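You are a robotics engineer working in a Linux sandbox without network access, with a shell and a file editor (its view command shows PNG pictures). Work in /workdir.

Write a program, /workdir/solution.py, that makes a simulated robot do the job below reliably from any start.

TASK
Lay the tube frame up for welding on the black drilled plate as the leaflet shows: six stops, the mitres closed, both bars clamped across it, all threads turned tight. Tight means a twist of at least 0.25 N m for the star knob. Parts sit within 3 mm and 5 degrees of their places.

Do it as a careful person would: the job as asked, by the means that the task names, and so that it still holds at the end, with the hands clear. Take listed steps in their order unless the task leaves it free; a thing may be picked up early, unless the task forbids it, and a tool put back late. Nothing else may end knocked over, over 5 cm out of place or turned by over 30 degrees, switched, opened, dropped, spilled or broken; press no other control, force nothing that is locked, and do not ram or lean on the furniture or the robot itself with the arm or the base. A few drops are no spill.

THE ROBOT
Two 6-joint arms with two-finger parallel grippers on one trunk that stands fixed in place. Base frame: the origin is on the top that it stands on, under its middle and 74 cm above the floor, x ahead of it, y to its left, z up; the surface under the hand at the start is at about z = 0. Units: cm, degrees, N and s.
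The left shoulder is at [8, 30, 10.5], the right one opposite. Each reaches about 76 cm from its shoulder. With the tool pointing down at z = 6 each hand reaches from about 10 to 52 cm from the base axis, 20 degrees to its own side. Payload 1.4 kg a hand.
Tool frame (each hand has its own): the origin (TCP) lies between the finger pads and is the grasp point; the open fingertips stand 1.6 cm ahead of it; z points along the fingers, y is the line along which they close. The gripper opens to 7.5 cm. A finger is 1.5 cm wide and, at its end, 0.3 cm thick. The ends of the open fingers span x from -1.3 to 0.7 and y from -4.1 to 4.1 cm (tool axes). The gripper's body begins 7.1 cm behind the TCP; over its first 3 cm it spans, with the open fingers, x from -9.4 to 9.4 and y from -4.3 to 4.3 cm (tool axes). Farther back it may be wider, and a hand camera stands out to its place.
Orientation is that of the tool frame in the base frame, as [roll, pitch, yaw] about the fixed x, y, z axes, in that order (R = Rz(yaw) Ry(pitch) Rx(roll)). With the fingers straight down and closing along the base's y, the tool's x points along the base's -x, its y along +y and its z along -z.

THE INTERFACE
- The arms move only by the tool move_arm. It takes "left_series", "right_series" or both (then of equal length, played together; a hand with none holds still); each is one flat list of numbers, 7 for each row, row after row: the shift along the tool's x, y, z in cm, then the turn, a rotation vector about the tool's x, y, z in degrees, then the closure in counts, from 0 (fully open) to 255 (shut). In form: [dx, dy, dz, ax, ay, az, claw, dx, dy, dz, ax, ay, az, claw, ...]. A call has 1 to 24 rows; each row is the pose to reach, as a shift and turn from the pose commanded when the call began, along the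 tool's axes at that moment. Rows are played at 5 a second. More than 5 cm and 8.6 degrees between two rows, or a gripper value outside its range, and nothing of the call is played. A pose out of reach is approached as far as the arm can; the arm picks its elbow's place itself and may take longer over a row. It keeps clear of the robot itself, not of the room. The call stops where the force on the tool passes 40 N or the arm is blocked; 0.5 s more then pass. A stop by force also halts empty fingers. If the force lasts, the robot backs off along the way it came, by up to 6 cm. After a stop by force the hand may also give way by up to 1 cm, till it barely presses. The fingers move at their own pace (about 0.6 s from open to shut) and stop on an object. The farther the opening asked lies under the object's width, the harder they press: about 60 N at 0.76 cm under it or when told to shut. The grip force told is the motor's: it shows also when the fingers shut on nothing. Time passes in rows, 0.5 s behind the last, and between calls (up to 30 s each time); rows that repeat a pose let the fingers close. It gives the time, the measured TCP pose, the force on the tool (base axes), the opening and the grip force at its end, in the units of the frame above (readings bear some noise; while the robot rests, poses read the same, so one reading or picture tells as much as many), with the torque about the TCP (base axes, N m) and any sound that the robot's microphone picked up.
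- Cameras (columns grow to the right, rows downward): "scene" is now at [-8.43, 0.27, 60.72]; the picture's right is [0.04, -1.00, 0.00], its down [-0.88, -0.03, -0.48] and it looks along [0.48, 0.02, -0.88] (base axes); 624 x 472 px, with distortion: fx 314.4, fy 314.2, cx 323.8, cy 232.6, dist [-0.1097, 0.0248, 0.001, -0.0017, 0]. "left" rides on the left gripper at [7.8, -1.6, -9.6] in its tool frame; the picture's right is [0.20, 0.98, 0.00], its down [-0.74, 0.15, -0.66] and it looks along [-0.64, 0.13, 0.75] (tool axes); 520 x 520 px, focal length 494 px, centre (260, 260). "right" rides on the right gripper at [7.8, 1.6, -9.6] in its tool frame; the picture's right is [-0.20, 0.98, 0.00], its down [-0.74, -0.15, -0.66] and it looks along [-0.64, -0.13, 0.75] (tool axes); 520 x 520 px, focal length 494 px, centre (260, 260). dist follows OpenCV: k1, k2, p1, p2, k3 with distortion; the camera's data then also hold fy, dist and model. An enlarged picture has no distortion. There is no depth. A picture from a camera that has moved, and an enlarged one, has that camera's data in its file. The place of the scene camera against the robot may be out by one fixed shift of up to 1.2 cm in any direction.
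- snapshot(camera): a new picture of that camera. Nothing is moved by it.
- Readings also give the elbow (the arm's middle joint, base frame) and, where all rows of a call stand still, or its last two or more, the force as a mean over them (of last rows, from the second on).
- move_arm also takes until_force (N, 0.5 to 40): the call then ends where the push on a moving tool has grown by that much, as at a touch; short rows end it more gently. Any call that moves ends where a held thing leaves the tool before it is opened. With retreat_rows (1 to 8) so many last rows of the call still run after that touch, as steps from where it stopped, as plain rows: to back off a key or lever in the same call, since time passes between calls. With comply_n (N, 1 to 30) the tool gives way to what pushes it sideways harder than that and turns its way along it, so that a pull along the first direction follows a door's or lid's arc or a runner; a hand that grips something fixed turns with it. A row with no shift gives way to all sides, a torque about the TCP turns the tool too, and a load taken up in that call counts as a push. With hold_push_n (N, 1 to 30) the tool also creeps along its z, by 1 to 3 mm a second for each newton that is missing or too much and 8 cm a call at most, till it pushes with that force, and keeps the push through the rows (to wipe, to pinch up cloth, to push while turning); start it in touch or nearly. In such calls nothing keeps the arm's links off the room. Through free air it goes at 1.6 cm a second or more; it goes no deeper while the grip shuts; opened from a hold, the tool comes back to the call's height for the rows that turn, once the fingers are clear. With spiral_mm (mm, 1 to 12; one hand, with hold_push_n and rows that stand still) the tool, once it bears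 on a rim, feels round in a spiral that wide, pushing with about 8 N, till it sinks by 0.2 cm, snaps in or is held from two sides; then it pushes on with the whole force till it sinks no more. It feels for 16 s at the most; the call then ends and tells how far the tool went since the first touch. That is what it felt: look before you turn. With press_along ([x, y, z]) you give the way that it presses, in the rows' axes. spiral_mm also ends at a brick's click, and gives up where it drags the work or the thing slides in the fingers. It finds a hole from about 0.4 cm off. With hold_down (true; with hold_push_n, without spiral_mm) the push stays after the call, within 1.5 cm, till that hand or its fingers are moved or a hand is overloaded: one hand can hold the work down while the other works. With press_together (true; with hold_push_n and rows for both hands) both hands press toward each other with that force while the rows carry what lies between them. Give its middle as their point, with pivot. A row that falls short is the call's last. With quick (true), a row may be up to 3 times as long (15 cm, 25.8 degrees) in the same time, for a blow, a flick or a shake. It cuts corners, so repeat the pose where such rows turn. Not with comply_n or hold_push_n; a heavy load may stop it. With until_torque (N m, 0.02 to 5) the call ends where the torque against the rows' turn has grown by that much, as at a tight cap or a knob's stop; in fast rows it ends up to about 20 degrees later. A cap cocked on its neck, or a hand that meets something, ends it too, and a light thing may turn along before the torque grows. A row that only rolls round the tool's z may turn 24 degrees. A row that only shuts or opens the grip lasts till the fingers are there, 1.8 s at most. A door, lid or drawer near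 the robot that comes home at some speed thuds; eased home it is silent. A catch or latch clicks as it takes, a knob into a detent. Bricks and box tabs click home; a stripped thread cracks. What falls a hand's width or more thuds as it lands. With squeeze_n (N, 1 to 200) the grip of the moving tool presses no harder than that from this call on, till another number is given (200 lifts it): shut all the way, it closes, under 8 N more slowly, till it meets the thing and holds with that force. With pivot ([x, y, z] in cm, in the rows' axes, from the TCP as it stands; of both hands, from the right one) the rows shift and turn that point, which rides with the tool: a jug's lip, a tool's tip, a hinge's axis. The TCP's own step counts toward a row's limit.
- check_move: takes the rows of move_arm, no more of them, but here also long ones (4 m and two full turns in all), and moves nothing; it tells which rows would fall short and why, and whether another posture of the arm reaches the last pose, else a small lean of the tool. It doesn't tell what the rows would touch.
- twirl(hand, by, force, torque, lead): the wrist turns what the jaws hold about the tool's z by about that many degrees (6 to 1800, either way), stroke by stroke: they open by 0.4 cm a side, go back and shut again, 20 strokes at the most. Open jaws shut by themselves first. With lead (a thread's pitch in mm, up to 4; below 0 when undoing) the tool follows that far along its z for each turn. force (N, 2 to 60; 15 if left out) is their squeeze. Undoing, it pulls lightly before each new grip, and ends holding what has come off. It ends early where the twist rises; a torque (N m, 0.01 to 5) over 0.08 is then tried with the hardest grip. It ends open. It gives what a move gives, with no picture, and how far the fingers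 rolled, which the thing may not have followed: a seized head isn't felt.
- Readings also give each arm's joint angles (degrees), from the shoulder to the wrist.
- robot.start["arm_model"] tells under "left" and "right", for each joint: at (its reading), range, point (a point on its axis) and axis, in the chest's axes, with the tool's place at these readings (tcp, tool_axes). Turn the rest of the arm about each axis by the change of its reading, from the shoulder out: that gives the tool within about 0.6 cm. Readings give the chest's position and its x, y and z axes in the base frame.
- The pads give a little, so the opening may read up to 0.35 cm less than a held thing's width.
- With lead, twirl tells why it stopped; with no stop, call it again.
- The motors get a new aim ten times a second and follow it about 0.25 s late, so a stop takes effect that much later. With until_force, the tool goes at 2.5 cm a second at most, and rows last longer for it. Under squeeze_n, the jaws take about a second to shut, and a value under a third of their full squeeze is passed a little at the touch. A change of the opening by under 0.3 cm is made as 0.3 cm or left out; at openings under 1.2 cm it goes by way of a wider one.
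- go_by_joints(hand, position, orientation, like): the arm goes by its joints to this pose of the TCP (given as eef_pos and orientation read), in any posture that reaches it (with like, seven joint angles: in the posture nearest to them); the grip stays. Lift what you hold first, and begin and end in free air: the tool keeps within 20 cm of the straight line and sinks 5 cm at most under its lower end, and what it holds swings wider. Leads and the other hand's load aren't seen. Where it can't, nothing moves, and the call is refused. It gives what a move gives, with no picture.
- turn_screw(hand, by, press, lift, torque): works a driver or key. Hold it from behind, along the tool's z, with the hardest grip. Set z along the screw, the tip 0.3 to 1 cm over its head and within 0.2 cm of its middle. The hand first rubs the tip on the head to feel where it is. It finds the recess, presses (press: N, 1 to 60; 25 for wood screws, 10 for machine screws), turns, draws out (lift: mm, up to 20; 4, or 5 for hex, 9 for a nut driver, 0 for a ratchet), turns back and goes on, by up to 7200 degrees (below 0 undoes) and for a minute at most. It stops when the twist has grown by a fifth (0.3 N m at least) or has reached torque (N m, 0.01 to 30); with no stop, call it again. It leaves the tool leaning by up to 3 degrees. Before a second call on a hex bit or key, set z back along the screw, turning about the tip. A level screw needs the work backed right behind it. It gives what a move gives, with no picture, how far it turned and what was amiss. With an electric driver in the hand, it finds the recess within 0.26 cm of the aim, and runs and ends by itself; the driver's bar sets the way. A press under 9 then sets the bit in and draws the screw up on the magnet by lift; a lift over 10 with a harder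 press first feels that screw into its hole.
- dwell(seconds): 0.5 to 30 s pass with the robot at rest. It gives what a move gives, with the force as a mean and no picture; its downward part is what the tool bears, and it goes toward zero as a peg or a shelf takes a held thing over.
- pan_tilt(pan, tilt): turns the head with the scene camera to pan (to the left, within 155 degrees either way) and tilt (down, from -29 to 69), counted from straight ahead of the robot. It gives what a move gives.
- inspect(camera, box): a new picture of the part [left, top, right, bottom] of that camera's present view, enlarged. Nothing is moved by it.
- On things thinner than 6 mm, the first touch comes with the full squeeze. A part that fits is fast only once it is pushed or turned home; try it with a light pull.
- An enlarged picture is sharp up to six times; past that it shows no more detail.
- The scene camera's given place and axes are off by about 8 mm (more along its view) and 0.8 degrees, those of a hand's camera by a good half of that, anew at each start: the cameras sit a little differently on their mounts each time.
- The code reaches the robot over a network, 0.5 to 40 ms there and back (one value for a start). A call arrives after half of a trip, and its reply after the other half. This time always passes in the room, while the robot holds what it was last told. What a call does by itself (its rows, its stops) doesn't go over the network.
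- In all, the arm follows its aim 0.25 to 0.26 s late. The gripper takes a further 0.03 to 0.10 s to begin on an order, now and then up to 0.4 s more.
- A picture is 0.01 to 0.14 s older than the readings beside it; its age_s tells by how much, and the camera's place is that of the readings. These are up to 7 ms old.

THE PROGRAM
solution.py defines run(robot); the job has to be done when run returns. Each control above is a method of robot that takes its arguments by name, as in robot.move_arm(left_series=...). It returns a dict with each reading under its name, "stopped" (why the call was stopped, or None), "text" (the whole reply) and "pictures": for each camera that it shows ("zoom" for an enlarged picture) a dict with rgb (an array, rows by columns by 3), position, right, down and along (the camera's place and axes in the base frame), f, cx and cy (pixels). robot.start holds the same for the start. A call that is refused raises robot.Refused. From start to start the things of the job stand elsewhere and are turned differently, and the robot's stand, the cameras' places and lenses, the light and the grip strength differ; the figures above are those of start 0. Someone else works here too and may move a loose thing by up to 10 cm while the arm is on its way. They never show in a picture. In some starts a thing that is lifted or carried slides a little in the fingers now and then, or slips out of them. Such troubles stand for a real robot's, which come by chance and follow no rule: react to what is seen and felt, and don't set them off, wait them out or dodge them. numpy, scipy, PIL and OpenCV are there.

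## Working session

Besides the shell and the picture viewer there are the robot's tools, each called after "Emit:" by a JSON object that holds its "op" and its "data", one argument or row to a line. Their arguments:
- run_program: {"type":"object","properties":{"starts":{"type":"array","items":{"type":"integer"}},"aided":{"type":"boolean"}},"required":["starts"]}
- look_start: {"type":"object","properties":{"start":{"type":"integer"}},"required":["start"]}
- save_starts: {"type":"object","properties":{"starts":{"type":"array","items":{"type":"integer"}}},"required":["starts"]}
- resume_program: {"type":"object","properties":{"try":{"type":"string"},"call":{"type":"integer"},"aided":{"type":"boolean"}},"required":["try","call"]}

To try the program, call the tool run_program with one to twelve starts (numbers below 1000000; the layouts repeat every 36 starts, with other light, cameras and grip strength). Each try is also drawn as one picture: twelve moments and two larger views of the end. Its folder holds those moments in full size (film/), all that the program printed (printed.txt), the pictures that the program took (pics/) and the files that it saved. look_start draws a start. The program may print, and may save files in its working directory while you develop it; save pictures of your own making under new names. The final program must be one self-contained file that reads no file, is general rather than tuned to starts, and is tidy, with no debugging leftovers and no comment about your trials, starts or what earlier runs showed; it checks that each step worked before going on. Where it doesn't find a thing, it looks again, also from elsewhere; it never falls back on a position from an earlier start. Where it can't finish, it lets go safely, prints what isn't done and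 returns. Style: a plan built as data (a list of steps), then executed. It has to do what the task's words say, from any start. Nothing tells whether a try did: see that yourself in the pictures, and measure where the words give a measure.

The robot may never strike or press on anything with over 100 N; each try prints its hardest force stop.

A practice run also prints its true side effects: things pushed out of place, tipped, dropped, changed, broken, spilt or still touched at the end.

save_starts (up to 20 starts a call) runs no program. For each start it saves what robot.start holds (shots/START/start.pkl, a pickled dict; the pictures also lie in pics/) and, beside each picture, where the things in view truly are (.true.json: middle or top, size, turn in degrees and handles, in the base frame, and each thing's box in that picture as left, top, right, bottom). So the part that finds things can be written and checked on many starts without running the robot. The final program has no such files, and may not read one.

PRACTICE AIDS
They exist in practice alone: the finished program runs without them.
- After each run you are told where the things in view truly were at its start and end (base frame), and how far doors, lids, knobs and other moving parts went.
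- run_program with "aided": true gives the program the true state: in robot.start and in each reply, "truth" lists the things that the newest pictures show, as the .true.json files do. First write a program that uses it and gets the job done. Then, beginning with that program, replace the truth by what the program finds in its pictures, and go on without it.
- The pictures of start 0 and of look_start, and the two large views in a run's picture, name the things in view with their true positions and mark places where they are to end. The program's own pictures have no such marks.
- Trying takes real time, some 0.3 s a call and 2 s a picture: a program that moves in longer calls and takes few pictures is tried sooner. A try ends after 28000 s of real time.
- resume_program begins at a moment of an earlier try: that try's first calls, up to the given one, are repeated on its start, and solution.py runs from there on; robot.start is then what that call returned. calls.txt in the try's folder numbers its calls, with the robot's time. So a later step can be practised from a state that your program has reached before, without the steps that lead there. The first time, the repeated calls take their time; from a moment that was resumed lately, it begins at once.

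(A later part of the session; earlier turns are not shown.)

```bash
cd /workdir/dev; cat parts/b_view.py parts/c_plate.py
```

```text
# ---------------------------------------------------------------- pictures


class View:
    """A picture; frame is its camera's pose in the frame worked in, screens are solids that may hide things."""

    def __init__(self, picture):
        self.rgb = np.asarray(picture["rgb"], np.uint8)
        self.height, self.width = self.rgb.shape[:2]
        self.focal = np.array([picture["f"], picture.get("fy", picture["f"])], float)
        self.centre = np.array([picture["cx"], picture["cy"]], float) - 0.5
        self.lens = np.array(picture.get("dist", np.zeros(5)), float)
        axes = np.array([picture["right"], picture["down"], picture["along"]], float).T
        self.told = pose(picture["position"], Rotation.from_matrix(axes).as_matrix())
        self.frame = self.told
        self.colour = cv2.GaussianBlur(self.rgb.astype(np.float32), (0, 0), 0.8)
        self.grey = self.colour.mean(2)
        self.shade = np.log(self.colour + 25)
        self.table = self.table_colour()
        self.screens = []

    def project(self, points, frame=None):
        frame = self.frame if frame is None else frame
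        local = (np.asarray(points, float) - frame[:3, 3]) @ frame[:3, :3]
        flat = local[..., :2] / np.maximum(local[..., 2:], 1e-3)
        if self.lens.any():
            k1, k2, p1, p2, _ = self.lens
            x, y = flat[..., 0], flat[..., 1]
            r2 = np.minimum(x * x + y * y, 2.5)
            scale = 1 + k1 * r2 + k2 * r2 * r2
            flat = np.stack([x * scale + 2 * p1 * x * y + p2 * (r2 + 2 * x * x),
                             y * scale + 2 * p2 * x * y + p1 * (r2 + 2 * y * y)], -1)
        return flat * self.focal + self.centre

    def rays(self, pixels):
        flat = (np.asarray(pixels, float) - self.centre) / self.focal
        if self.lens.any():
            flat = cv2.undistortPoints(flat.reshape(-1, 1, 2), np.eye(3), self.lens).reshape(flat.shape)
        return unit(np.concatenate([flat, np.ones_like(flat[..., :1])], -1) @ self.frame[:3, :3].T)

    def on_level(self, pixels, z):
        """Where the pixels' rays meet the height z."""
        rays, eye = self.rays(pixels), self.frame[:3, 3]
        return eye + rays * (z - eye[2]) / np.minimum(rays[..., 2:], -1e-3)

    def holds(self, pixels, border=2):
        return ((pixels >= border) & (pixels < (self.width - border, self.height - border))).all(-1)

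    def shows(self, points, border=3):
        ahead = (points - self.frame[:3, 3]) @ self.frame[:3, 2] > 2
        return ahead & self.holds(self.project(points), border) & ~screened(self.screens, points, self.frame[:3, 3], 0.15)

    def table_colour(self):
        colours = self.colour[::6, ::6].reshape(-1, 3) + 3
        red, green, blue = np.log(colours).T
        tan = (red - blue > 0.25) & (red - green < 0.3) & (red > 3.7)
        return np.median(colours[tan], 0) if tan.mean() > 0.03 else np.array([150.0, 130.0, 97.0])

    def scale_at(self, point):
        """Pixels to the centimetre."""
        return self.focal[0] / max((point - self.frame[:3, 3]) @ self.frame[:3, 2], 1.0)


def stitch(wide, tiles, zoom):
    """One large picture, along the wide picture's axes, from enlarged ones of the same camera."""
    focal, low = wide.focal[0] * zoom, np.array([-1.25, -0.85])
    size = tuple(int(2 * focal * -edge) for edge in low)
    canvas = np.full(size[::-1] + (3,), 255, np.uint8)
    lens = np.array([[focal, 0, -low[0] * focal], [0, focal, -low[1] * focal], [0, 0, 1]])
    for tile in tiles:
        own = np.array([[tile.focal[0], 0, tile.centre[0]], [0, tile.focal[1], tile.centre[1]], [0, 0, 1]])
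        warp = lens @ wide.told[:3, :3].T @ tile.told[:3, :3] @ np.linalg.inv(own)
        inside = cv2.warpPerspective(np.full(tile.rgb.shape[:2], 255, np.uint8), warp, size) == 255
        canvas[inside] = cv2.warpPerspective(tile.rgb, warp, size)[inside]
    right, down, along, position = wide.told[:3].T
    return View(dict(rgb=canvas, f=focal, cx=lens[0, 2] + 0.5, cy=lens[1, 2] + 0.5,
                     right=right, down=down, along=along, position=position))


def ramp(values, low, high):
    return np.clip((values - low) / (high - low), 0, 1)


def sample(image, pixels):
    pixels = np.clip(np.asarray(pixels, np.float32), -9999, 9999)
    shape = pixels.shape[:-1]
    rows = pixels.reshape(shape[0], -1, 2)
    values = cv2.remap(image, rows, None, cv2.INTER_LINEAR, borderMode=cv2.BORDER_REPLICATE)
    return values.reshape(shape + image.shape[2:])


def level_grid(low, high, z, density):
    xs, ys = (np.arange(low[k], high[k], 1 / density) for k in range(2))
    return np.stack(np.broadcast_arrays(xs[:, None], ys[None, :], float(z)), -1)


def disc(radius):
    span = np.arange(-math.ceil(radius), math.ceil(radius) + 1)
    return np.clip(radius + 0.5 - np.hypot(span[:, None], span[None, :]), 0, 1).astype(np.float32)


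def find_edges(image, pixels, normals, reach, rising=0, floor=1.0):
    """Offset along each normal of the best edge within reach, and whether there is one.

    rising: 1 where the picture must grow along the normal, -1 where it must fall, 0 for any change.
    """
    steps = np.arange(-reach - 1.0, reach + 1.01, 0.5)
    profile = sample(image, pixels[:, None] + normals[:, None] * steps[:, None])
    slope = (profile[:, 4:] - profile[:, :-4]) / 2
    if slope.ndim == 3:
        slope = np.linalg.norm(slope, axis=2) / math.sqrt(slope.shape[2])
    else:
        rising = np.broadcast_to(rising, len(pixels))[:, None]
        slope = np.where(rising == 0, np.abs(slope), slope * rising)
    steps = steps[2:-2]
    peak = (slope[:, 1:-1] >= slope[:, :-2]) & (slope[:, 1:-1] > slope[:, 2:])
    best = (peak * slope[:, 1:-1] * (1 - 0.5 * (steps[1:-1] / reach) ** 2)).argmax(1) + 1
    row = np.arange(len(pixels))
    before, top, after = slope[row, best - 1], slope[row, best], slope[row, best + 1]
    offset = steps[best] + 0.25 * np.clip((before - after) / np.minimum(before - 2 * top + after, -1e-6), -2, 2)
    return offset, peak[row, best - 1] & (top > floor)


def normals_of(pixels, ahead, inside):
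    """Unit normals of an outline at pixels, which runs on toward ahead; they point away from inside."""
    normals = unit(ahead - pixels)[:, ::-1] * (1, -1)
    return normals * np.sign(((pixels - inside) * normals).sum(1, keepdims=True) + 1e-9)


# ---------------------------------------------------------------- the plate
# Plate frame: origin on the table under the plate's middle, y along its long side.

PLATE_TOP = 4.5
PLATE_HALF = np.array([12.5, 17.5])
STUD_TOP = 9.5
PITCH = 5.0
HOLE_RADIUS = 0.8
STUDS = [(0.0, -5.0), (0.0, 5.0)]
HOLES = np.array([(PITCH * i, PITCH * j, PLATE_TOP) for i in range(-2, 3) for j in range(-3, 4)
                  if (PITCH * i, PITCH * j) not in STUDS])


def rough_plate(view):
    """Pose of the plate in the view's frame, from the grid of dark holes, and how well it shows."""
    density, low = 3.0, np.array([5.0, -75.0])
    pixels = view.project(level_grid(low, (65, 75), PLATE_TOP, density))
    shade = np.log(sample(view.grey, pixels) + 6)
    inner = cv2.filter2D(shade, -1, disc(0.5 * density) / disc(0.5 * density).sum())
    around = [np.roll(inner, np.round(step[:2]).astype(int), (0, 1)) for step in ring(1.6 * density, 0, 8)]
    holes = np.clip(np.sort(around, 0)[1] - inner, 0, 0.6) * view.holds(pixels)
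    holes = cv2.GaussianBlur(holes.astype(np.float32), (0, 0), 1.0)
    best = (0.0, None)
    for yaw in np.arange(-24, 24.1, 1.0):
        steps = np.round(apply(flat_pose(0, 0, 0, yaw), HOLES)[:, :2] * density).astype(int)
        votes = sum(np.roll(holes, -step, (0, 1)) for step in steps) / len(steps)
        cell = np.unravel_index(votes.argmax(), votes.shape)
        if votes[cell] > best[0]:
            best = (float(votes[cell]), flat_pose(*(low + np.array(cell) / density), 0, yaw))
    return best[1], best[0]


def dark_spots(view):
    """Middles of the round black spots that could be holes; the view's frame is the plate's."""
    size = int(min(view.scale_at(view.on_level(np.array([view.width / 2, view.height * 0.2]), PLATE_TOP)), 45) * 2.2) | 1
    smooth = cv2.GaussianBlur(view.grey, (0, 0), max(0.6, size / 60))
    ground = cv2.morphologyEx(smooth, cv2.MORPH_CLOSE, np.ones((size, size), np.uint8))
    spots = []
    for share in (0.3, 0.45, 0.6):
        mask = (smooth < share * np.minimum(ground, 110)).astype(np.uint8)
        for outline in cv2.findContours(mask, cv2.RETR_LIST, cv2.CHAIN_APPROX_NONE)[0]:
            outline = outline[:, 0].astype(float)
            if len(outline) < 10 or not view.holds(outline, 1).all():
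                continue
            flat = view.on_level(outline, PLATE_TOP)[:, :2].astype(np.float32)
            middle, sides, _ = cv2.fitEllipse(flat * 100)
            sides = np.array(sides) / 100
            fill = cv2.contourArea(flat) / (np.pi / 4 * sides.prod() + 1e-9)
            if 1.0 < sides.min() and sides.max() < 2.3 and sides.max() < 1.5 * sides.min() and abs(fill - 1) < 0.08:
                pixel = view.project(np.append(np.array(middle) / 100, PLATE_TOP))
                if all(norm(pixel - other) > 5 for other in spots):
                    spots.append(pixel)
    return np.array(spots).reshape(-1, 2)


def match_holes(view, anchor, spread, empty):
    """Camera pose that lays the hole grid on the dark spots; it turns about the anchor point."""
    spots = dark_spots(view)
    if len(spots) < 3:
        return None
    pivot, first = pose(anchor), view.frame

    def camera(step):
        return pivot @ nudge(step) @ inverse(pivot) @ first

    seen = view.on_level(spots, PLATE_TOP)
    ground = np.median(sample(view.colour, view.project((seen[:, None] + ring(1.5, 0, 6)).reshape(-1, 3))), 0)
    order = np.argsort(np.linalg.norm(seen - anchor, axis=1))
    starts = [np.zeros(3)]
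    for point in seen[order[:3]]:
        starts += [hole - point for hole in empty if norm(hole - point) < 1.5 + 3 * spread[0]]
    best = (0.0, None)
    for shift in starts:
        step = np.append(shift, (0, 0, 0))
        for count, gate in ((3, 1.6), (5, 1.4), (8, 1.0), (40, 0.7), (40, 0.3)):
            view.frame = camera(step)
            apart = np.linalg.norm(view.on_level(spots[order[:count]], PLATE_TOP)[:, None] - empty, axis=2)
            close = apart.min(1) < gate
            pixels, holes = spots[order[:count]][close], empty[apart.argmin(1)][close]
            if len(holes):
                step, _ = solve(lambda s: (view.project(holes, camera(s)) - pixels).ravel(), step, spread, 4 * gate, 4)
        expected = view.project(empty, camera(step))
        bright = view.holds(expected) & (sample(view.colour, expected)[:, 0] > 1.4 * ground[0])
        score = len(holes) - bright.sum() - 0.1 * ((step / spread) ** 2).sum()
        if len(holes) >= 3 and score > best[0]:
            best = (score, camera(step))
    view.frame = first
    return best[1]


def fit_holes(view, anchor, spread, empty=HOLES, rough=True):
    """Moves the view's camera so that the rims of the holes fit; gives the count of holes that bear it out."""
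    first, pivot = view.frame, pose(anchor)
    matched = match_holes(view, anchor, spread, empty) if rough else first
    if matched is None:
        return 0
    change = inverse(pivot) @ matched @ inverse(first) @ pivot
    step = np.append(change[:3, 3], turn_vector(change))

    def camera(s):
        return pivot @ nudge(s) @ inverse(pivot) @ first

    rim = ring(HOLE_RADIUS, 0, 20)
    points = (empty[:, None] + rim).reshape(-1, 3)
    ahead = (empty[:, None] + rim + 0.01 * np.cross(Z, rim)).reshape(-1, 3)
    middles = np.repeat(empty, len(rim), 0)
    facing = -unit(points - matched[:3, 3])[:, 2] > 0.3
    step = np.append(step, 0.0)
    for reach, scale in ((5, 1.5), (3, 0.6), (2, 0.4)):
        frame = camera(step[:6])
        pixels = view.project(points, frame)
        normals = normals_of(pixels, view.project(ahead, frame), view.project(middles, frame))
        offset, found = find_edges(view.grey, pixels, normals, reach, 1, 2.0)
        dark, light = (sample(view.grey, pixels + normals * (offset[:, None] + d)) for d in (-2.5, 2.5))
        found &= view.holds(pixels, reach + 3) & facing & (dark < 0.6 * light)
        found &= np.repeat(found.reshape(len(empty), -1).mean(1) > 0.45, len(rim))
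        if found.sum() < 30:
            return 0
        target, normal, used = (pixels + normals * offset[:, None])[found], normals[found], points[found]

        def residual(s):
            return ((view.project(used, camera(s[:6])) - target) * normal).sum(1) + s[6]

        step, view.certainty = solve(residual, step, np.append(spread, 0.5), scale)
    good = np.zeros(len(points), bool)
    good[found] = np.abs(residual(step)) < 0.9
    view.frame, view.misfit = camera(step[:6]), float(np.median(np.abs(residual(step))))
    view.bias = step[6]
    return int((good.reshape(len(empty), -1).mean(1) > 0.5).sum())
```

```bash
cd /workdir/dev; cat parts/d_shapes.py parts/e_find.py
```

```text
# ---------------------------------------------------------------- the parts
# A part's frame has its origin under its middle; tubes and bars run along x, a tube's long side faces -y.


class Kind:
    """A shape made of outlines stacked along z, with the colour that gives it away."""

    def __init__(self, name, outlines, tiers, mass, likeness, coloured, marked=()):
        self.name, self.mass, self.likeness = name, mass, likeness
        outlines = np.array(outlines, float)
        self.size = np.ptp(outlines, axis=(0, 1))
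        self.middle = Z * self.size[2] / 2
        self.oblong = self.size[0] > 1.3 * self.size[1]
        self.tiers = [solid(outlines[first:last + 1]) for first, last in tiers]
        following = np.roll(outlines, -1, 1)
        faces = unit(np.cross(following[:-1] - outlines[:-1], outlines[1:] - outlines[:-1]))
        faces = np.concatenate([[0 * faces[0] - Z], faces, [0 * faces[0] + Z]])
        edges, paint = [], []
        for level, corner in np.ndindex(outlines.shape[:2]):
            start = outlines[level, corner]
            lines = [(following[level, corner], faces[level, corner], faces[level + 1, corner], level in marked)]
            if level + 1 < len(outlines):
                lines.append((outlines[level + 1, corner], faces[level + 1, corner - 1], faces[level + 1, corner], False))
            for end, one, other, always in lines:
                count = int(np.clip(round(norm(end - start) / 0.3), 1, 32))
                edges += [[*start + (end - start) * (k + 0.5) / count, *unit(end - start), *one, *other, always]
                          for k in range(count)]
            if level + 1 in coloured:
                other = outlines[level + 1, corner] if level + 1 < len(outlines) else start * (0.95, 0, 1)
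                along = following[level, corner] - start
                count = max(1, round(norm(along) / 0.8))
                paint += [[*(start + other) / 2 + along * (k + 0.5) / count, *faces[level + 1, corner]] for k in range(count)]
        self.edges, self.paint = np.array(edges), np.array(paint)
        self.skin = self.edges[np.unique((self.edges[:, :3] / 0.8).round(), axis=0, return_index=True)[1], :3]

    def outline(self, eye):
        """Points and directions of the edges that show from the eye, in the part's frame."""
        sight = unit(eye - self.edges[:, :3])
        one, other = ((sight * self.edges[:, k:k + 3]).sum(1) for k in (6, 9))
        shown = (one * other < 0) | (self.edges[:, 12] > 0) & (np.maximum(one, other) > 0.05)
        edges = self.edges[shown & (np.abs((sight * self.edges[:, 3:6]).sum(1)) < 0.97)]
        edges = edges[~screened(self.tiers, edges[:, :3], eye, -0.08)]
        return edges[:, :3], edges[:, 3:6]

    def painted(self, eye):
        """Points of the telling colour that face the eye."""
        return self.paint[(unit(eye - self.paint[:, :3]) * self.paint[:, 3:]).sum(1) > 0.15, :3]


def tints(colours, table):
    """Logarithms of red over green, green over blue and brightness, each against the table's."""
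    red, green, blue = np.moveaxis(np.log((colours + 4) / (table + 4)), -1, 0)
    return red - green, green - blue, (red + green + blue) / 3


def red_likeness(colours, table):
    warm, yellow, _ = tints(colours, table)
    return ramp(warm, 0.15, 0.55) * ramp(yellow - 0.4 * warm, 0.1, -0.1)


def orange_likeness(colours, table):
    warm, yellow, _ = tints(colours, table)
    return ramp(warm, 0.1, 0.25) * ramp(yellow - 0.1 * warm, -0.2, -0.05)


def black_likeness(colours, table):
    warm, yellow, light = tints(colours, table)
    return ramp(light, -0.4, -0.9) * ramp(np.abs(warm + yellow + 0.3), 0.7, 0.45)


def steel_likeness(colours, table):
    warm, yellow, light = tints(colours, table)
    return ramp(warm + yellow, -0.05, -0.15) * ramp(warm + yellow, -0.6, -0.45) * ramp(light, -0.75, -0.5)


def blue_likeness(colours, table):
    warm, yellow, _ = tints(colours, table)
    return ramp(warm + yellow, -0.55, -0.75)


def tube_outlines(length):
    half = length / 2
    return [[(-half, -1.25, z), (half, -1.25, z), (half - 2.5, 1.25, z), (2.5 - half, 1.25, z)] for z in (0, 2.5)]


def box_outlines(length, width, height):
    return [[(x * length / 2, y * width / 2, z) for x, y in ((-1, -1), (1, -1), (1, 1), (-1, 1))] for z in (0, height)]


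def knob_outlines():
    lobes = np.cos(7 * np.arange(56) * 2 * np.pi / 56)[:, None]
    return [ring(radius, z, 56) * (1 + depth * lobes * (1, 1, 0))
            for radius, depth, z in ((1.05, 0, 0), (1.05, 0, 1.5), (1.84, 0.085, 1.55), (1.84, 0.085, 2.75), (1.6, 0.085, 3))]


PIN_SHANK = 2.2
PIN_PROFILE = ((0.66, 0), (0.78, 0.12), (0.78, 2.18), (1.2, 2.2), (1.2, 4.2), (1.2, 4.8), (1.2, 5.15), (0.95, 5.4))
PIN = Kind("stop pin", [ring(radius, z, 28) for radius, z in PIN_PROFILE], ((0, 2), (3, 7)), 0.14,
           red_likeness, coloured=(5,), marked=(4, 5, 7))
LONG_TUBE = Kind("long tube", tube_outlines(27.4), ((0, 1),), 0.28, steel_likeness, (2,), (1,))
SHORT_TUBE = Kind("short tube", tube_outlines(17.4), ((0, 1),), 0.17, steel_likeness, (2,), (1,))
BAR = Kind("clamp bar", box_outlines(16.8, 2.6, 1.4), ((0, 1),), 0.2, orange_likeness, (2,), (1,))
BLOCK = Kind("blue block", box_outlines(15, 9.4, 2.7), ((0, 1),), 0, blue_likeness, (2,), (1,))
KNOB = Kind("star knob", knob_outlines(), ((0, 1), (2, 4)), 0.03, black_likeness, coloured=(5,))
BAR_HOLE = ring(0.55, 1.4, 24)
BAR.edges = np.vstack([BAR.edges, np.hstack([BAR_HOLE, unit(np.cross(Z, BAR_HOLE)), np.tile([*Z, *Z, 1], (24, 1))])])
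KIT = {PIN: 6, LONG_TUBE: 2, SHORT_TUBE: 2, BAR: 2, KNOB: 2}


@dataclass(eq=False)
class Part:
    kind: Kind
    frame: np.ndarray
    support: float = 0.0
    colour: float = 0.0
    seen: float = 0.0
    ends: float = 1.0

    @property
    def middle(self):
        return apply(self.frame, self.kind.middle)

    @property
    def solids(self):
        return [moved(tier, self.frame) for tier in self.kind.tiers]

    @property
    def tilt(self):
        return angle_between(self.frame[:3, 2], Z)

    @property
    def merit(self):
        return self.support * min(1.0, self.colour + 0.2) * self.seen ** 0.2 * (0.5 + 0.5 * self.ends)


def visible_edges(part, view):
    """Edge points that the view should show (in the part's frame), their pixels and normals, and their share of all."""
    points, directions = part.kind.outline(apply(inverse(part.frame), view.frame[:3, 3]))
    shown = view.shows(apply(part.frame, points))
    pixels, ahead = (view.project(apply(part.frame, points[shown] + step * directions[shown])) for step in (0, 0.01))
    return points[shown], pixels, unit(ahead - pixels)[:, ::-1] * (1, -1), shown.mean()


def visible_paint(part, view):
    points = apply(part.frame, part.kind.painted(apply(inverse(part.frame), view.frame[:3, 3])))
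    return view.project(points[view.shows(points)])


def judge(part, views):
    """Notes how much of the part is in view, and how well its edges, its ends and its colour bear it out."""
    hits, places, colours, shares = [], [], [], []
    for view in views:
        points, pixels, normals, share = visible_edges(part, view)
        shares.append(share)
        if len(pixels) > 8:
            scale = view.scale_at(part.middle)
            offset, found = find_edges(view.shade, pixels, normals, 2.0 + scale / 20, 0, 0.012)
            hits += list(found & (np.abs(offset) < 0.6 + scale / 30))
            places += list(np.where(np.abs(points[:, 1]) < 1.2, points[:, 0], 0))
            paint = visible_paint(part, view)
            colours += list(part.kind.likeness(sample(view.colour, paint), view.table)) if len(paint) else []
    part.support, part.colour, part.seen = np.mean(hits or 0), np.mean(colours or 0), max(shares)
    if part.kind.oblong:
        ends = [np.array(hits)[sign * np.array(places) > 3] for sign in (-1, 1)]
        part.ends = np.mean([end.mean() if len(end) > 3 else 0.5 for end in ends])
    return part


def slide_part(part, view, window, normal=Z):
    """The part shifted, by up to window and square to normal, to where its edges and colour show best."""
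    _, pixels, normals, _ = visible_edges(part, view)
    paint = visible_paint(part, view)
    if len(pixels) < 10:
        return part
    scale = view.scale_at(part.middle)
    stride = max(1.0, scale / 12)
    steps = np.arange(-math.ceil(window * scale / stride), math.ceil(window * scale / stride) + 1) * stride
    shifts = np.stack(np.meshgrid(steps, steps), -1).reshape(-1, 2)
    keep = np.linspace(0, len(pixels) - 1, min(len(pixels), 70)).astype(int)
    spots, across = pixels[keep, None] + shifts, normals[keep, None] * stride * 0.8
    change = np.abs(sample(view.shade, spots + across) - sample(view.shade, spots - across)).max(2)
    score = (change / (change + 0.1)).mean(0) - 0.03 * (shifts ** 2).sum(1) / steps[-1] ** 2
    if len(paint):
        score += 0.4 * part.kind.likeness(sample(view.colour, paint[::len(paint) // 16 + 1, None] + shifts), view.table).mean(0)
    top = apply(part.frame, Z * part.kind.size[2] * 0.8)
    eye, ray = view.frame[:3, 3], view.rays(view.project(top) + shifts[score.argmax()])
    return Part(part.kind, shifted(part.frame, eye + ray * ((top - eye) @ normal) / (ray @ normal) - top))


def fit_part(part, views, spread, pivot=None, reaches=(0.3, 0.15, 0.08)):
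    """The part moved so that its edges fit; spread tells how far it may shift and turn in the pivot's axes."""
    pivot = pose(part.frame[:3, 3]) if pivot is None else pivot
    step = np.zeros(6)
    for reach in reaches:
        trial, found = Part(part.kind, nudge_about(pivot, step) @ part.frame), []
        for view in views:
            points, pixels, normals, _ = visible_edges(trial, view)
            if len(points) > 8:
                offset, good = find_edges(view.shade, pixels, normals, max(2.0, reach * view.scale_at(trial.middle)), 0, 0.01)
                found.append((view, points[good], (pixels + normals * offset[:, None])[good], normals[good]))
        if not found:
            break

        def residual(value):
            frame = nudge_about(pivot, value) @ part.frame
            return np.concatenate([((view.project(apply(frame, points)) - target) * normals).sum(1)
                                   for view, points, target, normals in found])

        step, _ = solve(residual, step, spread, 0.3 + 4 * reach, 3)
    return judge(Part(part.kind, nudge_about(pivot, step) @ part.frame), views)


# ---------------------------------------------------------------- finding things

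ZONE_LOW, ZONE_HIGH = np.array([-42.0, -63.0]), np.array([40.0, 63.0])
LEAFLET_HALF = 21.1
LEAFLET_RISE = np.array([13.6, 0.0, 26.4])


def peaks_of(score, floor, apart, most):
    """Cells of the highest scores over floor, some way apart."""
    top = (score > floor) & (score >= cv2.dilate(score, np.ones((2 * apart + 1,) * 2, np.uint8)))
    cells = np.argwhere(top)
    return cells[np.argsort(-score[top])[:most]]


def on_plate(points, margin=0.0):
    return (np.abs(np.asarray(points)[..., :2]) < PLATE_HALF + margin).all(-1)


def flat_guesses(kind, view, level):
    """Poses where a patch of the kind's size and colour lies at that level."""
    density = 2.5
    low, high = (ZONE_LOW, ZONE_HIGH) if level == 0 else (-PLATE_HALF - 8, PLATE_HALF + 8)
    grid = level_grid(low, high, level + kind.size[2], density)
    shown = view.shows(grid.reshape(-1, 3)).reshape(grid.shape[:2])
    colour = kind.likeness(sample(view.colour, view.project(grid)), view.table) * shown
    layers = np.dstack([colour, shown]).astype(np.float32)
    along, across = kind.size[0] / 2 - 0.4, kind.size[1] / 2 - 0.3
    cells = level_grid((-along - across - 2,) * 2, (along + across + 2,) * 2, 0, density)
    cells -= cells[len(cells) // 2, len(cells) // 2]
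    best, turned = np.zeros(shown.shape, np.float32), np.zeros(shown.shape)
    for yaw in np.arange(0, 180, 3.0) if kind.oblong else [0.0]:
        local = np.abs(cells @ turn(Z * yaw))
        outside = np.maximum(local[..., 0] - along, local[..., 1] - across)
        inner, outer = (cv2.filter2D(layers, -1, (zone / zone.sum()).astype(np.float32))
                        for zone in (outside < 0, (outside > 0.7) & (outside < 1.6)))
        score = inner[..., 0] / np.maximum(inner[..., 1], 0.6) - 0.7 * (outer[..., 0] + 0.1) / (outer[..., 1] + 0.1)
        turned[score > best] = yaw
        best = np.maximum(best, score)
    spins = (0, 17, 34) if kind is KNOB else (0, 180) if kind in (LONG_TUBE, SHORT_TUBE) else (0,)
    return [flat_pose(*grid[tuple(cell)][:2], level, turned[tuple(cell)] + spin)
            for cell in peaks_of(best, 0.2, 3, 12) if on_plate(grid[tuple(cell)]) == (level > 0) for spin in spins]


def red_spots(view):
    """Pixels of the red patches that could be a pin's ring."""
    red = cv2.GaussianBlur(red_likeness(view.colour, view.table).astype(np.float32), (0, 0), 1.0)
    _, _, stats, middles = cv2.connectedComponentsWithStats(cv2.dilate((red > 0.25).astype(np.uint8), np.ones((3, 3))))
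    middles, areas = middles[1:], stats[1:, cv2.CC_STAT_AREA]
    points = view.on_level(middles, 4.5)
    scales = np.array([view.scale_at(point) for point in points])
    inside = ((points[:, :2] > ZONE_LOW) & (points[:, :2] < ZONE_HIGH)).all(1)
    return middles[inside & (areas > 0.12 * scales ** 2) & (areas < 7 * scales ** 2) & view.shows(points)]


def pin_at(pixel, view, views):
    """The pin, standing, leaning or lying, that best explains a red patch."""
    levels = [0.0] + [PLATE_TOP, PLATE_TOP - PIN_SHANK] * bool(on_plate(view.on_level(pixel, PLATE_TOP + 2), 2))

    def attempt(level, tilt, toward):
        rotation = turn(Z * toward) @ turn(Y * tilt)
        foot = level + (1.2 if tilt == 90 else 0.7 * math.sin(math.radians(tilt)))
        band = view.on_level(pixel, foot + 4.5 * rotation[2, 2])
        part = slide_part(Part(PIN, pose(band - 4.5 * rotation[:, 2], rotation)), view, 1.5)
        swing = (0.1, 0.1, 0.1) if tilt == 0 else (0.1, 0.1, 12) if tilt == 90 else (12, 12, 0.1)
        return fit_part(part, views, (0.5, 0.5, 0.05, *swing), pose(part.middle) if tilt == 90 else None)

    best = max((attempt(level, 0, 0) for level in levels), key=lambda part: part.merit)
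    if best.support < 0.75:
        others = [attempt(level, tilt, toward) for level in levels[:2] for tilt, count in ((20, 8), (45, 8), (90, 18))
                  for toward in np.arange(count) * 360 / count]
        best = max([best] + others, key=lambda part: part.merit - 0.07 * (part.tilt > 3))
    return best


def overlap(first, second):
    """Whether two parts would take up the same room."""
    core = apply(first.frame, first.kind.middle + np.outer(np.linspace(-0.3, 0.3, 7), first.kind.size * (1, 0, 0)))
    return distance_to(second.solids, core).min() < 0.3


def find_parts(views, kinds, known=()):
    """Parts of these kinds that the views show besides the known ones, the surest first."""
    found = []
    for view in views:
        for kind in kinds:
            if kind is PIN:
                taken = [view.project(apply(part.frame, 4.5 * Z)) for part in [*known, *found] if part.kind is PIN]
                found += [pin_at(pixel, view, views) for pixel in red_spots(view)
                          if all(norm(pixel - other) > 1.5 * view.scale_at(view.on_level(pixel, 4.5)) for other in taken)]
                continue
            for frame in flat_guesses(kind, view, 0.0) + flat_guesses(kind, view, PLATE_TOP):
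                if not any(overlap(Part(kind, frame), part) for part in known):
                    part = Part(kind, frame)
                    for window, reaches in ((1.6, (0.45, 0.3)), (2.4 * kind.oblong, (0.3, 0.15, 0.08))):
                        part = slide_part(part, view, window) if window else part
                        part = fit_part(part, views, (0.5, 0.5, 0.03, 0.1, 0.1, 12), reaches=reaches)
                    found.append(part)
    kept = []
    for part in sorted(found, key=lambda part: -part.merit):
        if part.merit > 0.42 and not any(overlap(part, other) or overlap(other, part) for other in [*known, *kept]):
            kept.append(part)
    return kept


def find_leaflet(view):
    """Solid of the leaflet's stand, from where its lower corners part from the table."""
    rise = unit(LEAFLET_RISE)
    border = [(Y * y, -rise) for y in np.linspace(-20, 20, 15)]
    border += [(Y * sign * LEAFLET_HALF + rise * up, Y * sign) for sign in (-1, 1) for up in np.linspace(0.7, 9, 8)]
    inner, outer = (np.array([point + way * step for point, way in border]) for step in (-0.4, 0.4))
    places = level_grid((12, -16), (28, 16), 0, 2.5).reshape(-1, 1, 3)
    best = (-1.0, None)
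    for yaw in np.arange(-24, 24.1, 1.5):
        paper, beside = (steel_likeness(sample(view.colour, view.project(places + points @ turn(Z * -yaw))), view.table)
                         for points in (inner, outer))
        score = (paper * (1 - beside)).mean(1)
        if score.max() > best[0]:
            best = (score.max(), flat_pose(*places[score.argmax(), 0], yaw))
    stand = slab((-0.3, 19.5), (-LEAFLET_HALF - 0.3, LEAFLET_HALF + 0.3), (0, 27), (LEAFLET_RISE[0] - 0.3, 19.5))
    return moved(solid(stand), best[1])


def plate_solids():
    return [solid(slab((-12.5, 12.5), (-17.5, 17.5), (0, PLATE_TOP))), solid(slab((-1.6, 1.6), (-20, 20), (0, 1.0))),
            *(moved(post(0.5, PLATE_TOP, STUD_TOP), pose((*stud, 0))) for stud in STUDS)]


def stand_solids(base):
    """The plates under the arms, and the head's foot and mast."""
    pieces = [slab((-4, 4), (-10, 10), (0, 0.5)) + arm_foot(side) for side in SIDES]
    pieces += [[ring(5.5, 0, 12), ring(4.2, 9, 12)], [ring(2.8, 8, 12), ring(2.8, 55, 12) - 14 * X]]
    return [moved(solid(corners), base) for corners in pieces]


def base_from(view):
    """The robot's base frame in the plate's, from a scene view whose camera has been fitted."""
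    yaw = heading((view.frame @ inverse(view.told))[:, 0])
    return flat_pose(*(view.frame[:3, 3] - turn(Z * yaw) @ view.told[:3, 3])[:2], 0, yaw)
```

```bash
cd /workdir/dev; cat parts/f_arm.py parts/g_room.py
```

```text
# ---------------------------------------------------------------- an arm
# The readings come from the motors. Where the tool truly is follows from them by a model with these errors: the
# foot's pose (6), the joints' zeros (6), the camera's seat (6), the joints' give under load (6) and their play (6).

ERROR_SPREAD = np.array([1.2, 1.2, 1, 0.7, 0.7, 1, 0.01, 0.7, 0.9, 2, 2, 2.5, 0.3, 0.3, 0.6, 0.35, 0.35, 0.35,
                         0.01, 0.03, 0.06, 0.1, 0.15, 0.01, 0.04, 0.02, 0.02, 0.02, 0.03, 0.03])
GIVE = np.array([0, 0.06, 0.18, 0.3, 0.5, 0])
PLAY = np.array([0.13, 0.03, 0.02, 0.02, 0.05, 0.05])
FRICTION = np.array([0.15, 0.55, 0.35, 0.28, 0.33, 0.36])
SAG = np.array([0.0, 0.6, 0.6, 0.6, 0.6, 0.0])
RUN_UP = 1.2
CAMERA_AXES = np.array([(0.2025, 0.979, 0), (-0.738, 0.153, -0.657), (-0.6435, 0.133, 0.754)]).T
LINK_SKINS = [skin_of(corners, 2.5) for corners in LINK_SLABS]
LINK_SKINS[1] = LINK_SKINS[1][LINK_SKINS[1][:, 2] > 12]


class Setback(Exception):
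    """A step has not worked out this time."""


def camera_seat(side):
    mirror = np.array([1, SIDES[side], 1])
    axes = CAMERA_AXES * mirror[:, None] * (SIDES[side], 1, 1)
    return pose((7.8, -1.6, -9.6) * mirror, Rotation.from_matrix(axes).as_matrix())


@lru_cache(None)
def hand_skin(opening, spacing):
    slabs = hand_slabs(opening)
    return np.vstack([skin_of(corners, spacing if k < 2 else 2.0) for k, corners in enumerate(slabs)])


def carried(frames, points):
    """The points as each of the frames carries them."""
    return points @ np.swapaxes(frames[..., :3, :3], -1, -2) + frames[..., None, :3, 3]


class Arm:
    """Moves one arm by poses in the plate's frame; held is the part in its fingers, placed in the tool frame."""

    def __init__(self, robot, side, base):
        self.robot, self.side, self.base = robot, side, base
        self.errors, self.certainty = np.zeros(len(ERROR_SPREAD)), np.diag(ERROR_SPREAD ** -2.0)
        self.sightings = []
        self.slack = np.array([-FRICTION, FRICTION])
        self.way = np.zeros(6)
        self.held, self.claw, self.aim = None, 0, None
        self.note(robot.start)

    def note(self, reply):
        """Takes the joint angles that agree best with a reply's rounded angles and its pose."""
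        self.reply, sign = reply, SIDES[self.side]
        self.opening = reply[self.side + "_opening"]
        pan, shoulder, _, elbow, wrist, swing, roll = reply[self.side + "_joint angles"]
        told = np.array([-sign * pan, shoulder, elbow, wrist, sign * (swing - 90), sign * roll])
        rotation = Rotation.from_euler("xyz", reply[self.side + "_orientation"], degrees=True).as_matrix()
        back = inverse(pose(reply[self.side + "_eef_pos"], rotation))
        misses = step_of(back @ forward(self.side, told + np.eye(7, 6, -1) * 0.01)) / np.repeat([0.012, 0.045], 3)
        slope = (misses[1:] - misses[0]).T / 0.01
        self.q = told - np.linalg.solve(slope.T @ slope + np.eye(6) / 0.035 ** 2, slope.T @ misses[0])
        return reply

    @property
    def payload(self):
        return self.held.kind.mass if self.held else 0.0

    def foot(self, errors):
        return self.base @ nudge_about(pose(arm_foot(self.side)), errors)

    def bend(self, q, way, payload, errors):
        """What the joints truly stand beyond their readings."""
        return errors[6:12] + (GIVE + errors[18:24]) * joint_loads(self.side, q, payload) - (PLAY + errors[24:]) * way

    def true_links(self, q):
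        return [self.foot(self.errors) @ frame
                for frame in links(self.side, q + self.bend(q, self.way, self.payload, self.errors))]

    def camera_at(self, q, way, payload, errors):
        tool = self.foot(errors) @ forward(self.side, q + self.bend(q, way, payload, errors))
        return tool @ camera_seat(self.side) @ nudge(errors[12:18])

    @property
    def tool(self):
        return self.true_links(self.q)[-1]

    @property
    def camera(self):
        return self.camera_at(self.q, self.way, self.payload, self.errors)

    def joints_at(self, tools, way=0):
        """The readings at which the tool stands in these poses, when the joints have last turned that way."""
        true = joints_for(self.side, inverse(self.foot(self.errors)) @ tools)
        return true - self.bend(true - self.errors[6:12], way, self.payload, self.errors)

    def solids(self):
        frames = self.true_links(self.q)
        pieces = [(frames[-1], corners) for corners in hand_slabs(self.opening)] + list(zip(frames, LINK_SLABS))
        return [moved(solid(corners), frame) for frame, corners in pieces]

    def look(self, screens):
        view = View(self.robot.snapshot(camera=self.side)["pictures"][self.side])
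        view.frame = self.camera
        view.screens = screens + self.solids()[:2]
        return view

    def learn(self, view, anchor):
        """Fits the errors anew, with one more view whose camera has been found from the plate's holes."""
        doubt = inverse(view.certainty)[:6, :6] + np.diag(np.repeat([0.03, 0.07], 3) ** 2)
        self.sightings.append((self.q, self.way, self.payload, pose(anchor), view.frame, np.linalg.cholesky(inverse(doubt)).T))
        q, way, payload, pivot, frame, weight = (np.array(column) for column in zip(*self.sightings))
        back, ahead = inverse(pivot), inverse(frame) @ pivot

        def residual(errors):
            return np.einsum("nij,nj->ni", weight, step_of(back @ self.camera_at(q, way, payload[:, None], errors) @ ahead)).ravel()

        for scale in (30, 5, 1) if len(q) < 12 else (1,):
            self.errors, self.certainty = solve(residual, self.errors, ERROR_SPREAD * scale ** 0.5, scale, 4)
        self.misfits = np.linalg.norm(residual(self.errors).reshape(-1, 6), axis=1)

    # ------------------------------------------------------------ moving

    def rejoin(self):
        """Makes the commanded pose known, which a call that ended by itself leaves open."""
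        aim = forward(self.side, self.q)
        angles = Rotation.from_matrix(aim[:3, :3]).as_euler("xyz", degrees=True)
        self.note(self.robot.go_by_joints(hand=self.side, position=aim[:3, 3].tolist(), orientation=angles.tolist()))
        self.aim = aim

    def send(self, steps, **options):
        """Plays rows that are counted from the commanded pose."""
        rows = np.column_stack([np.reshape(steps, (-1, 6)), np.full(len(steps), self.claw)])
        before = self.q
        reply = self.note(self.robot.move_arm(**{self.side + "_series": rows.ravel().tolist()}, **options))
        if reply["stopped"] or options.keys() - {"squeeze_n"}:
            self.aim = None
            self.way = np.where(np.abs(self.q - before) > 0.1, np.sign(self.q - before), self.way)
        elif self.aim is not None:
            self.aim = self.aim @ nudge(rows[-1])
        return reply

    def play(self, orders):
        if self.aim is None:
            self.rejoin()
        if np.max(np.array(gap(self.aim, forward(self.side, orders[0]))) / (4.0, 7.5)) > 1:
            orders = [*np.linspace(joints_for(self.side, self.aim), orders[0], 4)[1:-1], *orders]
        for first in range(0, len(orders), 24):
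            stopped = self.send(step_of(inverse(self.aim) @ forward(self.side, np.array(orders[first:first + 24]))))["stopped"]
            if stopped:
                raise Setback(f"the {self.side} arm was stopped: {stopped}")

    def follow(self, path):
        """Takes the joints along a path of readings, each led by its friction and by its sag under the load."""
        orders, last = [], self.q
        for q in path:
            moving = np.abs(q - last) > 0.1
            self.way, last = np.where(moving, np.sign(q - last), self.way), np.where(moving, q, last)
            sag = SAG * (joint_loads(self.side, q, self.payload) - joint_loads(self.side, q, 0.0))
            orders.append(q - sag + np.where(self.way > 0, *self.slack[::-1]) * np.abs(self.way))
        self.play(orders)

    def swing(self, goal):
        """Goes straight by the joints."""
        fine = forward(self.side, np.linspace(self.q, goal, 41))
        steps = step_of(inverse(fine[:-1]) @ fine[1:]) / np.repeat([3.2, 6.5], 3)
        count = math.ceil(40 * np.linalg.norm(steps.reshape(-1, 3), axis=1).max())
        self.follow(np.linspace(self.q, goal, max(count, 1) + 1)[1:])

    def line(self, start, goal, stride, way=0):
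        """Readings along the straight line to a pose."""
        distance, angle = gap(start, goal)
        count = max(1, math.ceil(distance / stride), math.ceil(angle / 5))
        path = self.joints_at(np.array([between(start, goal, (k + 1) / count) for k in range(count)]), way)
        if joint_room(path).min() < -1:
            raise Setback(f"a pose is out of the {self.side} arm's reach")
        return path

    def slide(self, goal, stride=1.0):
        self.follow(self.line(self.tool, goal, stride))

    def stroke(self, mark, up=Z, beyond=0.0):
        """Comes down through the pose mark, and beyond it, with every joint under way, so that none sticks or has play."""
        start, end = shifted(mark, RUN_UP * up), shifted(mark, -beyond * up)
        travel = np.diff(self.joints_at(np.array([start, mark, shifted(mark, -up)])), axis=0)
        way = np.where(np.abs(travel[1]) > 0.1, np.sign(travel[1]), 1)
        first = self.joints_at(start, way)
        aside = -way * np.maximum(0, 0.9 - way * travel[0])
        before, run_up = self.line(self.tool, start, 1.5, way), self.line(start, mark, 0.3, way)
        path = [*before + aside * np.linspace(0, 1, len(before) + 1)[1:, None], first + aside,
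                *run_up + aside * np.linspace(1, 0, len(run_up) + 1)[1:, None]]
        path += list(self.line(mark, end, 0.4, way)) if beyond else []
        self.follow(path)
        if not beyond:
            self.slack[(self.way > 0).astype(int), np.arange(6)] += np.clip(0.7 * (path[-1] - self.q), -0.6, 0.6)
        self.behind = (path[-1] - self.q)

    def set_fingers(self, opening, rows=4, **options):
        self.claw = round(255 * (1 - opening / FULL_OPENING))
        self.send(np.zeros((rows, 6)), **options)

    # ------------------------------------------------------------ finding a way

    def clearances(self, path, solids):
        """For each posture, its distance from each of the solids and from the arm's own foot and upper arm."""
        frames = self.true_links(path)
        skin = hand_skin(round(self.opening, 1), 1.2)
        if self.held:
            skin = np.vstack([skin, apply(self.held.frame, self.held.kind.skin)])
        hand = carried(frames[-1], skin)
        points = np.concatenate([hand] + [carried(frames[k], LINK_SKINS[k]) for k in (1, 2, 3)], 1)
        own = [distance_to([solid(LINK_SLABS[k])], (hand - frames[k][:, None, :3, 3]) @ frames[k][:, :3, :3]) for k in (0, 1)]
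        return np.stack([distance_to([planes], points).min(1) for planes in solids] + [far.min(1) for far in own], 1)

    def find_way(self, goal, solids, margin):
        """Postures that lead to the goal; near either end the margin narrows to the room there is."""
        ends = np.array([self.q, goal])
        room, tools = self.clearances(ends, solids), forward(self.side, ends)

        def free(path):
            steps = step_of(inverse(tools)[:, None] @ forward(self.side, path))
            away = np.linalg.norm(steps[..., :3], axis=2) + 0.1 * np.linalg.norm(steps[..., 3:], axis=2)
            needed = np.minimum(margin, (room[:, None] - 0.3 + 0.12 * away[..., None]).min(0))
            return (self.clearances(path, solids) > needed).all(1)

        def passable(first, second):
            count = 3 + int(np.abs((second - first) * JOINT_WEIGHTS).sum() / 3)
            path = np.linspace(first, second, count)[1:-1]
            return free(path[::4]).all() and free(path).all()

        if passable(*ends):
            return [goal]
        dice = np.random.default_rng(0)
        for count in (60, 400):
            nodes = np.vstack([ends + (0, -rise, -rise * fold, 0, 0, 0) for rise in (8, 18, 32) for fold in (-0.7, 0, 0.7)]
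                              + [(pan, *posture, 0, roll) for pan in ends[:, 0] for roll in ends[:, 5] for posture in TUCKS]
                              + [ends[0] + dice.random((count, 6)) * (goal - self.q) + dice.normal(0, 1, (count, 6)) * SCATTER])
            nodes = nodes[joint_room(nodes) > 0]
            nodes = np.vstack([ends, nodes[free(nodes)]])
            lengths = np.linalg.norm((nodes[:, None] - nodes) * JOINT_WEIGHTS, axis=2) + 6
            lengths[0, 1] = lengths[1, 0] = np.inf
            checked = set()
            for _ in range(2 * count):
                total, before = dijkstra(lengths, indices=1, return_predecessors=True)
                if np.isinf(total[0]):
                    break
                route = [0]
                while route[-1] != 1:
                    route.append(before[route[-1]])
                for a, b in zip(route, route[1:]):
                    if (a, b) not in checked and not passable(nodes[a], nodes[b]):
                        lengths[a, b] = lengths[b, a] = np.inf
                        break
                    checked.add((a, b))
                else:
                    return nodes[route[1:]]
        raise Setback(f"no free way for the {self.side} arm")


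JOINT_WEIGHTS = np.array([1, 1, 0.8, 0.5, 0.5, 0.3])
SCATTER = np.array([15, 22, 22, 22, 15, 25])
TUCKS = [(-20, 105, 60), (-40, 110, 70), (-10, 75, 70), (10, 55, 70), (-30, 70, 80), (-45, 130, 80)]


# ---------------------------------------------------------------- the bench

PARKED = np.array([146.0, 40.0, 30.0, 60.0, 0.0, 0.0])
TABLE = np.array([[0, 0, 1.0, 0]])
CLUTTER = np.array([[0, 0, 1.0, -5.5]])
WALL = np.array([[-1.0, 0, 0, 42]])
WIDE_DOUBT = np.array([2.0, 2.0, 1.5, 3.0, 3.0, 3.0])
FINE_DOUBT = np.array([0.3, 0.3, 0.3, 0.5, 0.5, 0.5])


class Head:
    """The scene camera; fix takes its told poses into the plate's frame."""

    def __init__(self, robot):
        self.robot = robot
        self.wide = View(robot.start["pictures"]["scene"])
        self.fix = inverse(rough_plate(self.wide)[0])

    def enlarged(self, box):
        view = View(self.robot.inspect(camera="scene", box=[int(edge) for edge in box])["pictures"]["zoom"])
        view.frame = self.fix @ view.told
        return view

    def zoom(self, point, reach):
        """An enlarged picture of what lies within reach of a point."""
        self.wide.frame = self.fix @ self.wide.told
        size = np.array([self.wide.width, self.wide.height])
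        half = size / 2 * np.clip(2.2 * reach * self.wide.scale_at(point) / self.wide.height, 1 / 6, 1)
        middle = np.clip(self.wide.project(point), half, size - half)
        return self.enlarged([*middle - half, *middle + half])

    def panorama(self):
        width, height = self.wide.width, self.wide.height
        tiles = [self.enlarged([left, top, left + width // 3, top + height // 3])
                 for top in np.linspace(0.06, 0.66, 3) * height for left in np.linspace(0, width * 2 // 3, 4)]
        view = stitch(self.wide, tiles, 3)
        view.frame = self.fix @ view.told
        return view

    def register(self, view, doubt):
        if fit_holes(view, PLATE_TOP * Z, doubt) < 8:
            return False
        self.fix = view.frame @ inverse(view.told)
        return True


class Bench:
    """What is known of the work place, all in the plate's frame."""

    def __init__(self, robot):
        self.robot = robot
        self.head = Head(robot)
        self.loose, self.placed, self.failures = [], {}, []
        view = self.head.panorama()
        if not self.head.register(view, WIDE_DOUBT):
            raise Setback("the drilled plate is not to be seen")
        self.base = base_from(view)
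        self.arms = {side: Arm(robot, side, self.base) for side in SIDES}
        self.fixtures = plate_solids() + stand_solids(self.base) + [find_leaflet(view)]
        self.take_stock(view)

    def parts(self):
        return self.loose + list(self.placed.values())

    def solids(self, without=()):
        return self.fixtures + [planes for part in self.parts() if part not in without for planes in part.solids]

    def arm_solids(self, without=None):
        return [planes for arm in self.arms.values() if arm is not without for planes in arm.solids()]

    def empty_holes(self):
        return HOLES[distance_to([planes for part in self.parts() for planes in part.solids], HOLES + 0.3 * Z) > 0.7]

    def take_stock(self, view):
        """Brings the list of loose parts up to date with a wide view."""
        placed = list(self.placed.values())
        view.screens = self.fixtures + self.arm_solids()
        hidden = [part for part in self.loose if judge(Part(part.kind, part.frame), [view]).seen < 0.5]
        wanted = {kind: count - sum(part.kind is kind for part in placed) for kind, count in (KIT | {BLOCK: 1}).items()}
        found = find_parts([view], [kind for kind in wanted if wanted[kind] > 0], placed)
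        self.loose = []
        for part in sorted(found + hidden, key=lambda part: -part.merit):
            if (wanted[part.kind] > 0 and distance_to(view.screens, part.middle) > 0
                    and not any(overlap(part, other) or overlap(other, part) for other in self.loose)):
                wanted[part.kind] -= 1
                self.loose.append(part)
        return not any(count > 0 for count in wanted.values())

    def travel(self, arm, goal, without=()):
        """Takes an arm to a posture, round all that is known and well over what may lie unseen."""
        solids = self.solids(without) + self.arm_solids(arm) + [TABLE, CLUTTER, WALL]
        for posture in arm.find_way(goal, solids, 2.0 if len(arm.sightings) > 3 else 4.5):
            arm.swing(posture)

    def park(self, arm):
        goal = PARKED * (SIDES[arm.side], 1, 1, 1, 1, 1)
        if np.abs(arm.q - goal).max() > 4:
            self.travel(arm, goal)

    def use(self, arm):
        for other in self.arms.values():
            if other is not arm:
                self.park(other)

    def sight_plate(self, arm, doubt=FINE_DOUBT, without=()):
        """A picture from the hand whose camera is found from the holes; it also tells of the arm's errors."""
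        view = arm.look(self.solids(without))
        anchor = view.on_level(np.array([view.width * 0.5, view.height * 0.6]), PLATE_TOP)
        anchor[:2] = np.clip(anchor[:2], -PLATE_HALF, PLATE_HALF)
        expected = view.frame
        view.holes = fit_holes(view, anchor, doubt, self.empty_holes(), doubt is WIDE_DOUBT)
        if view.holes >= (4 if doubt is WIDE_DOUBT else 2):
            arm.learn(view, anchor)
        else:
            view.frame = expected
        return view

    def calibrate(self, arm):
        """Looks at the plate from the postures that tell most about the arm's errors."""
        self.use(arm)
        dice = np.random.default_rng(1)
        shares = dice.uniform(-1, 1, (6000, 6))
        aims = np.column_stack([shares[:, :2] * (7, 12), np.full(len(shares), PLATE_TOP)])
        tools = hinge(2, heading(aims - apply(self.base, arm_foot(arm.side))) + 105 * shares[:, 2]) \
            @ hinge(1, -12 - 30 * shares[:, 3]) @ hinge(0, 25 * shares[:, 4]) @ pose(rotation=FINGERS_DOWN)
        sight = tools[:, :3, :3] @ (-0.5, 0, 0.87)
        tools[:, :3, 3] = aims - sight * (27 + 7 * shares[:, 5:]) - tools[:, :3, :3] @ (7.8, 0, -9.6)
        postures = arm.joints_at(tools)
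        postures = postures[(joint_room(postures) > 3) & (sight[:, 2] < -0.45)][:400]
        postures = postures[arm.clearances(postures, self.solids() + [CLUTTER]).min(1) > 4.5]
        cameras = arm.camera_at(postures, 0, 0.0, arm.errors)
        slopes = np.stack([step_of(inverse(cameras) @ arm.camera_at(postures, 0, 0.0, arm.errors + 1e-3 * axis))
                           for axis in np.eye(len(arm.errors))], 2) / 1e-3 / np.repeat([0.04, 0.1], 3)[:, None]
        gains, unused = np.swapaxes(slopes, 1, 2) @ slopes, np.ones(len(postures), bool)
        for _ in range(min(16, len(postures))):
            choice = np.where(unused, np.linalg.slogdet(arm.certainty + gains)[1], -np.inf).argmax()
            unused[choice] = False
            self.travel(arm, postures[choice])
            self.sight_plate(arm, WIDE_DOUBT)
            if len(arm.sightings) >= 9 and np.sort(arm.misfits)[7] < 8:
                return
        raise Setback(f"the {arm.side} hand's camera does not find the plate")
```

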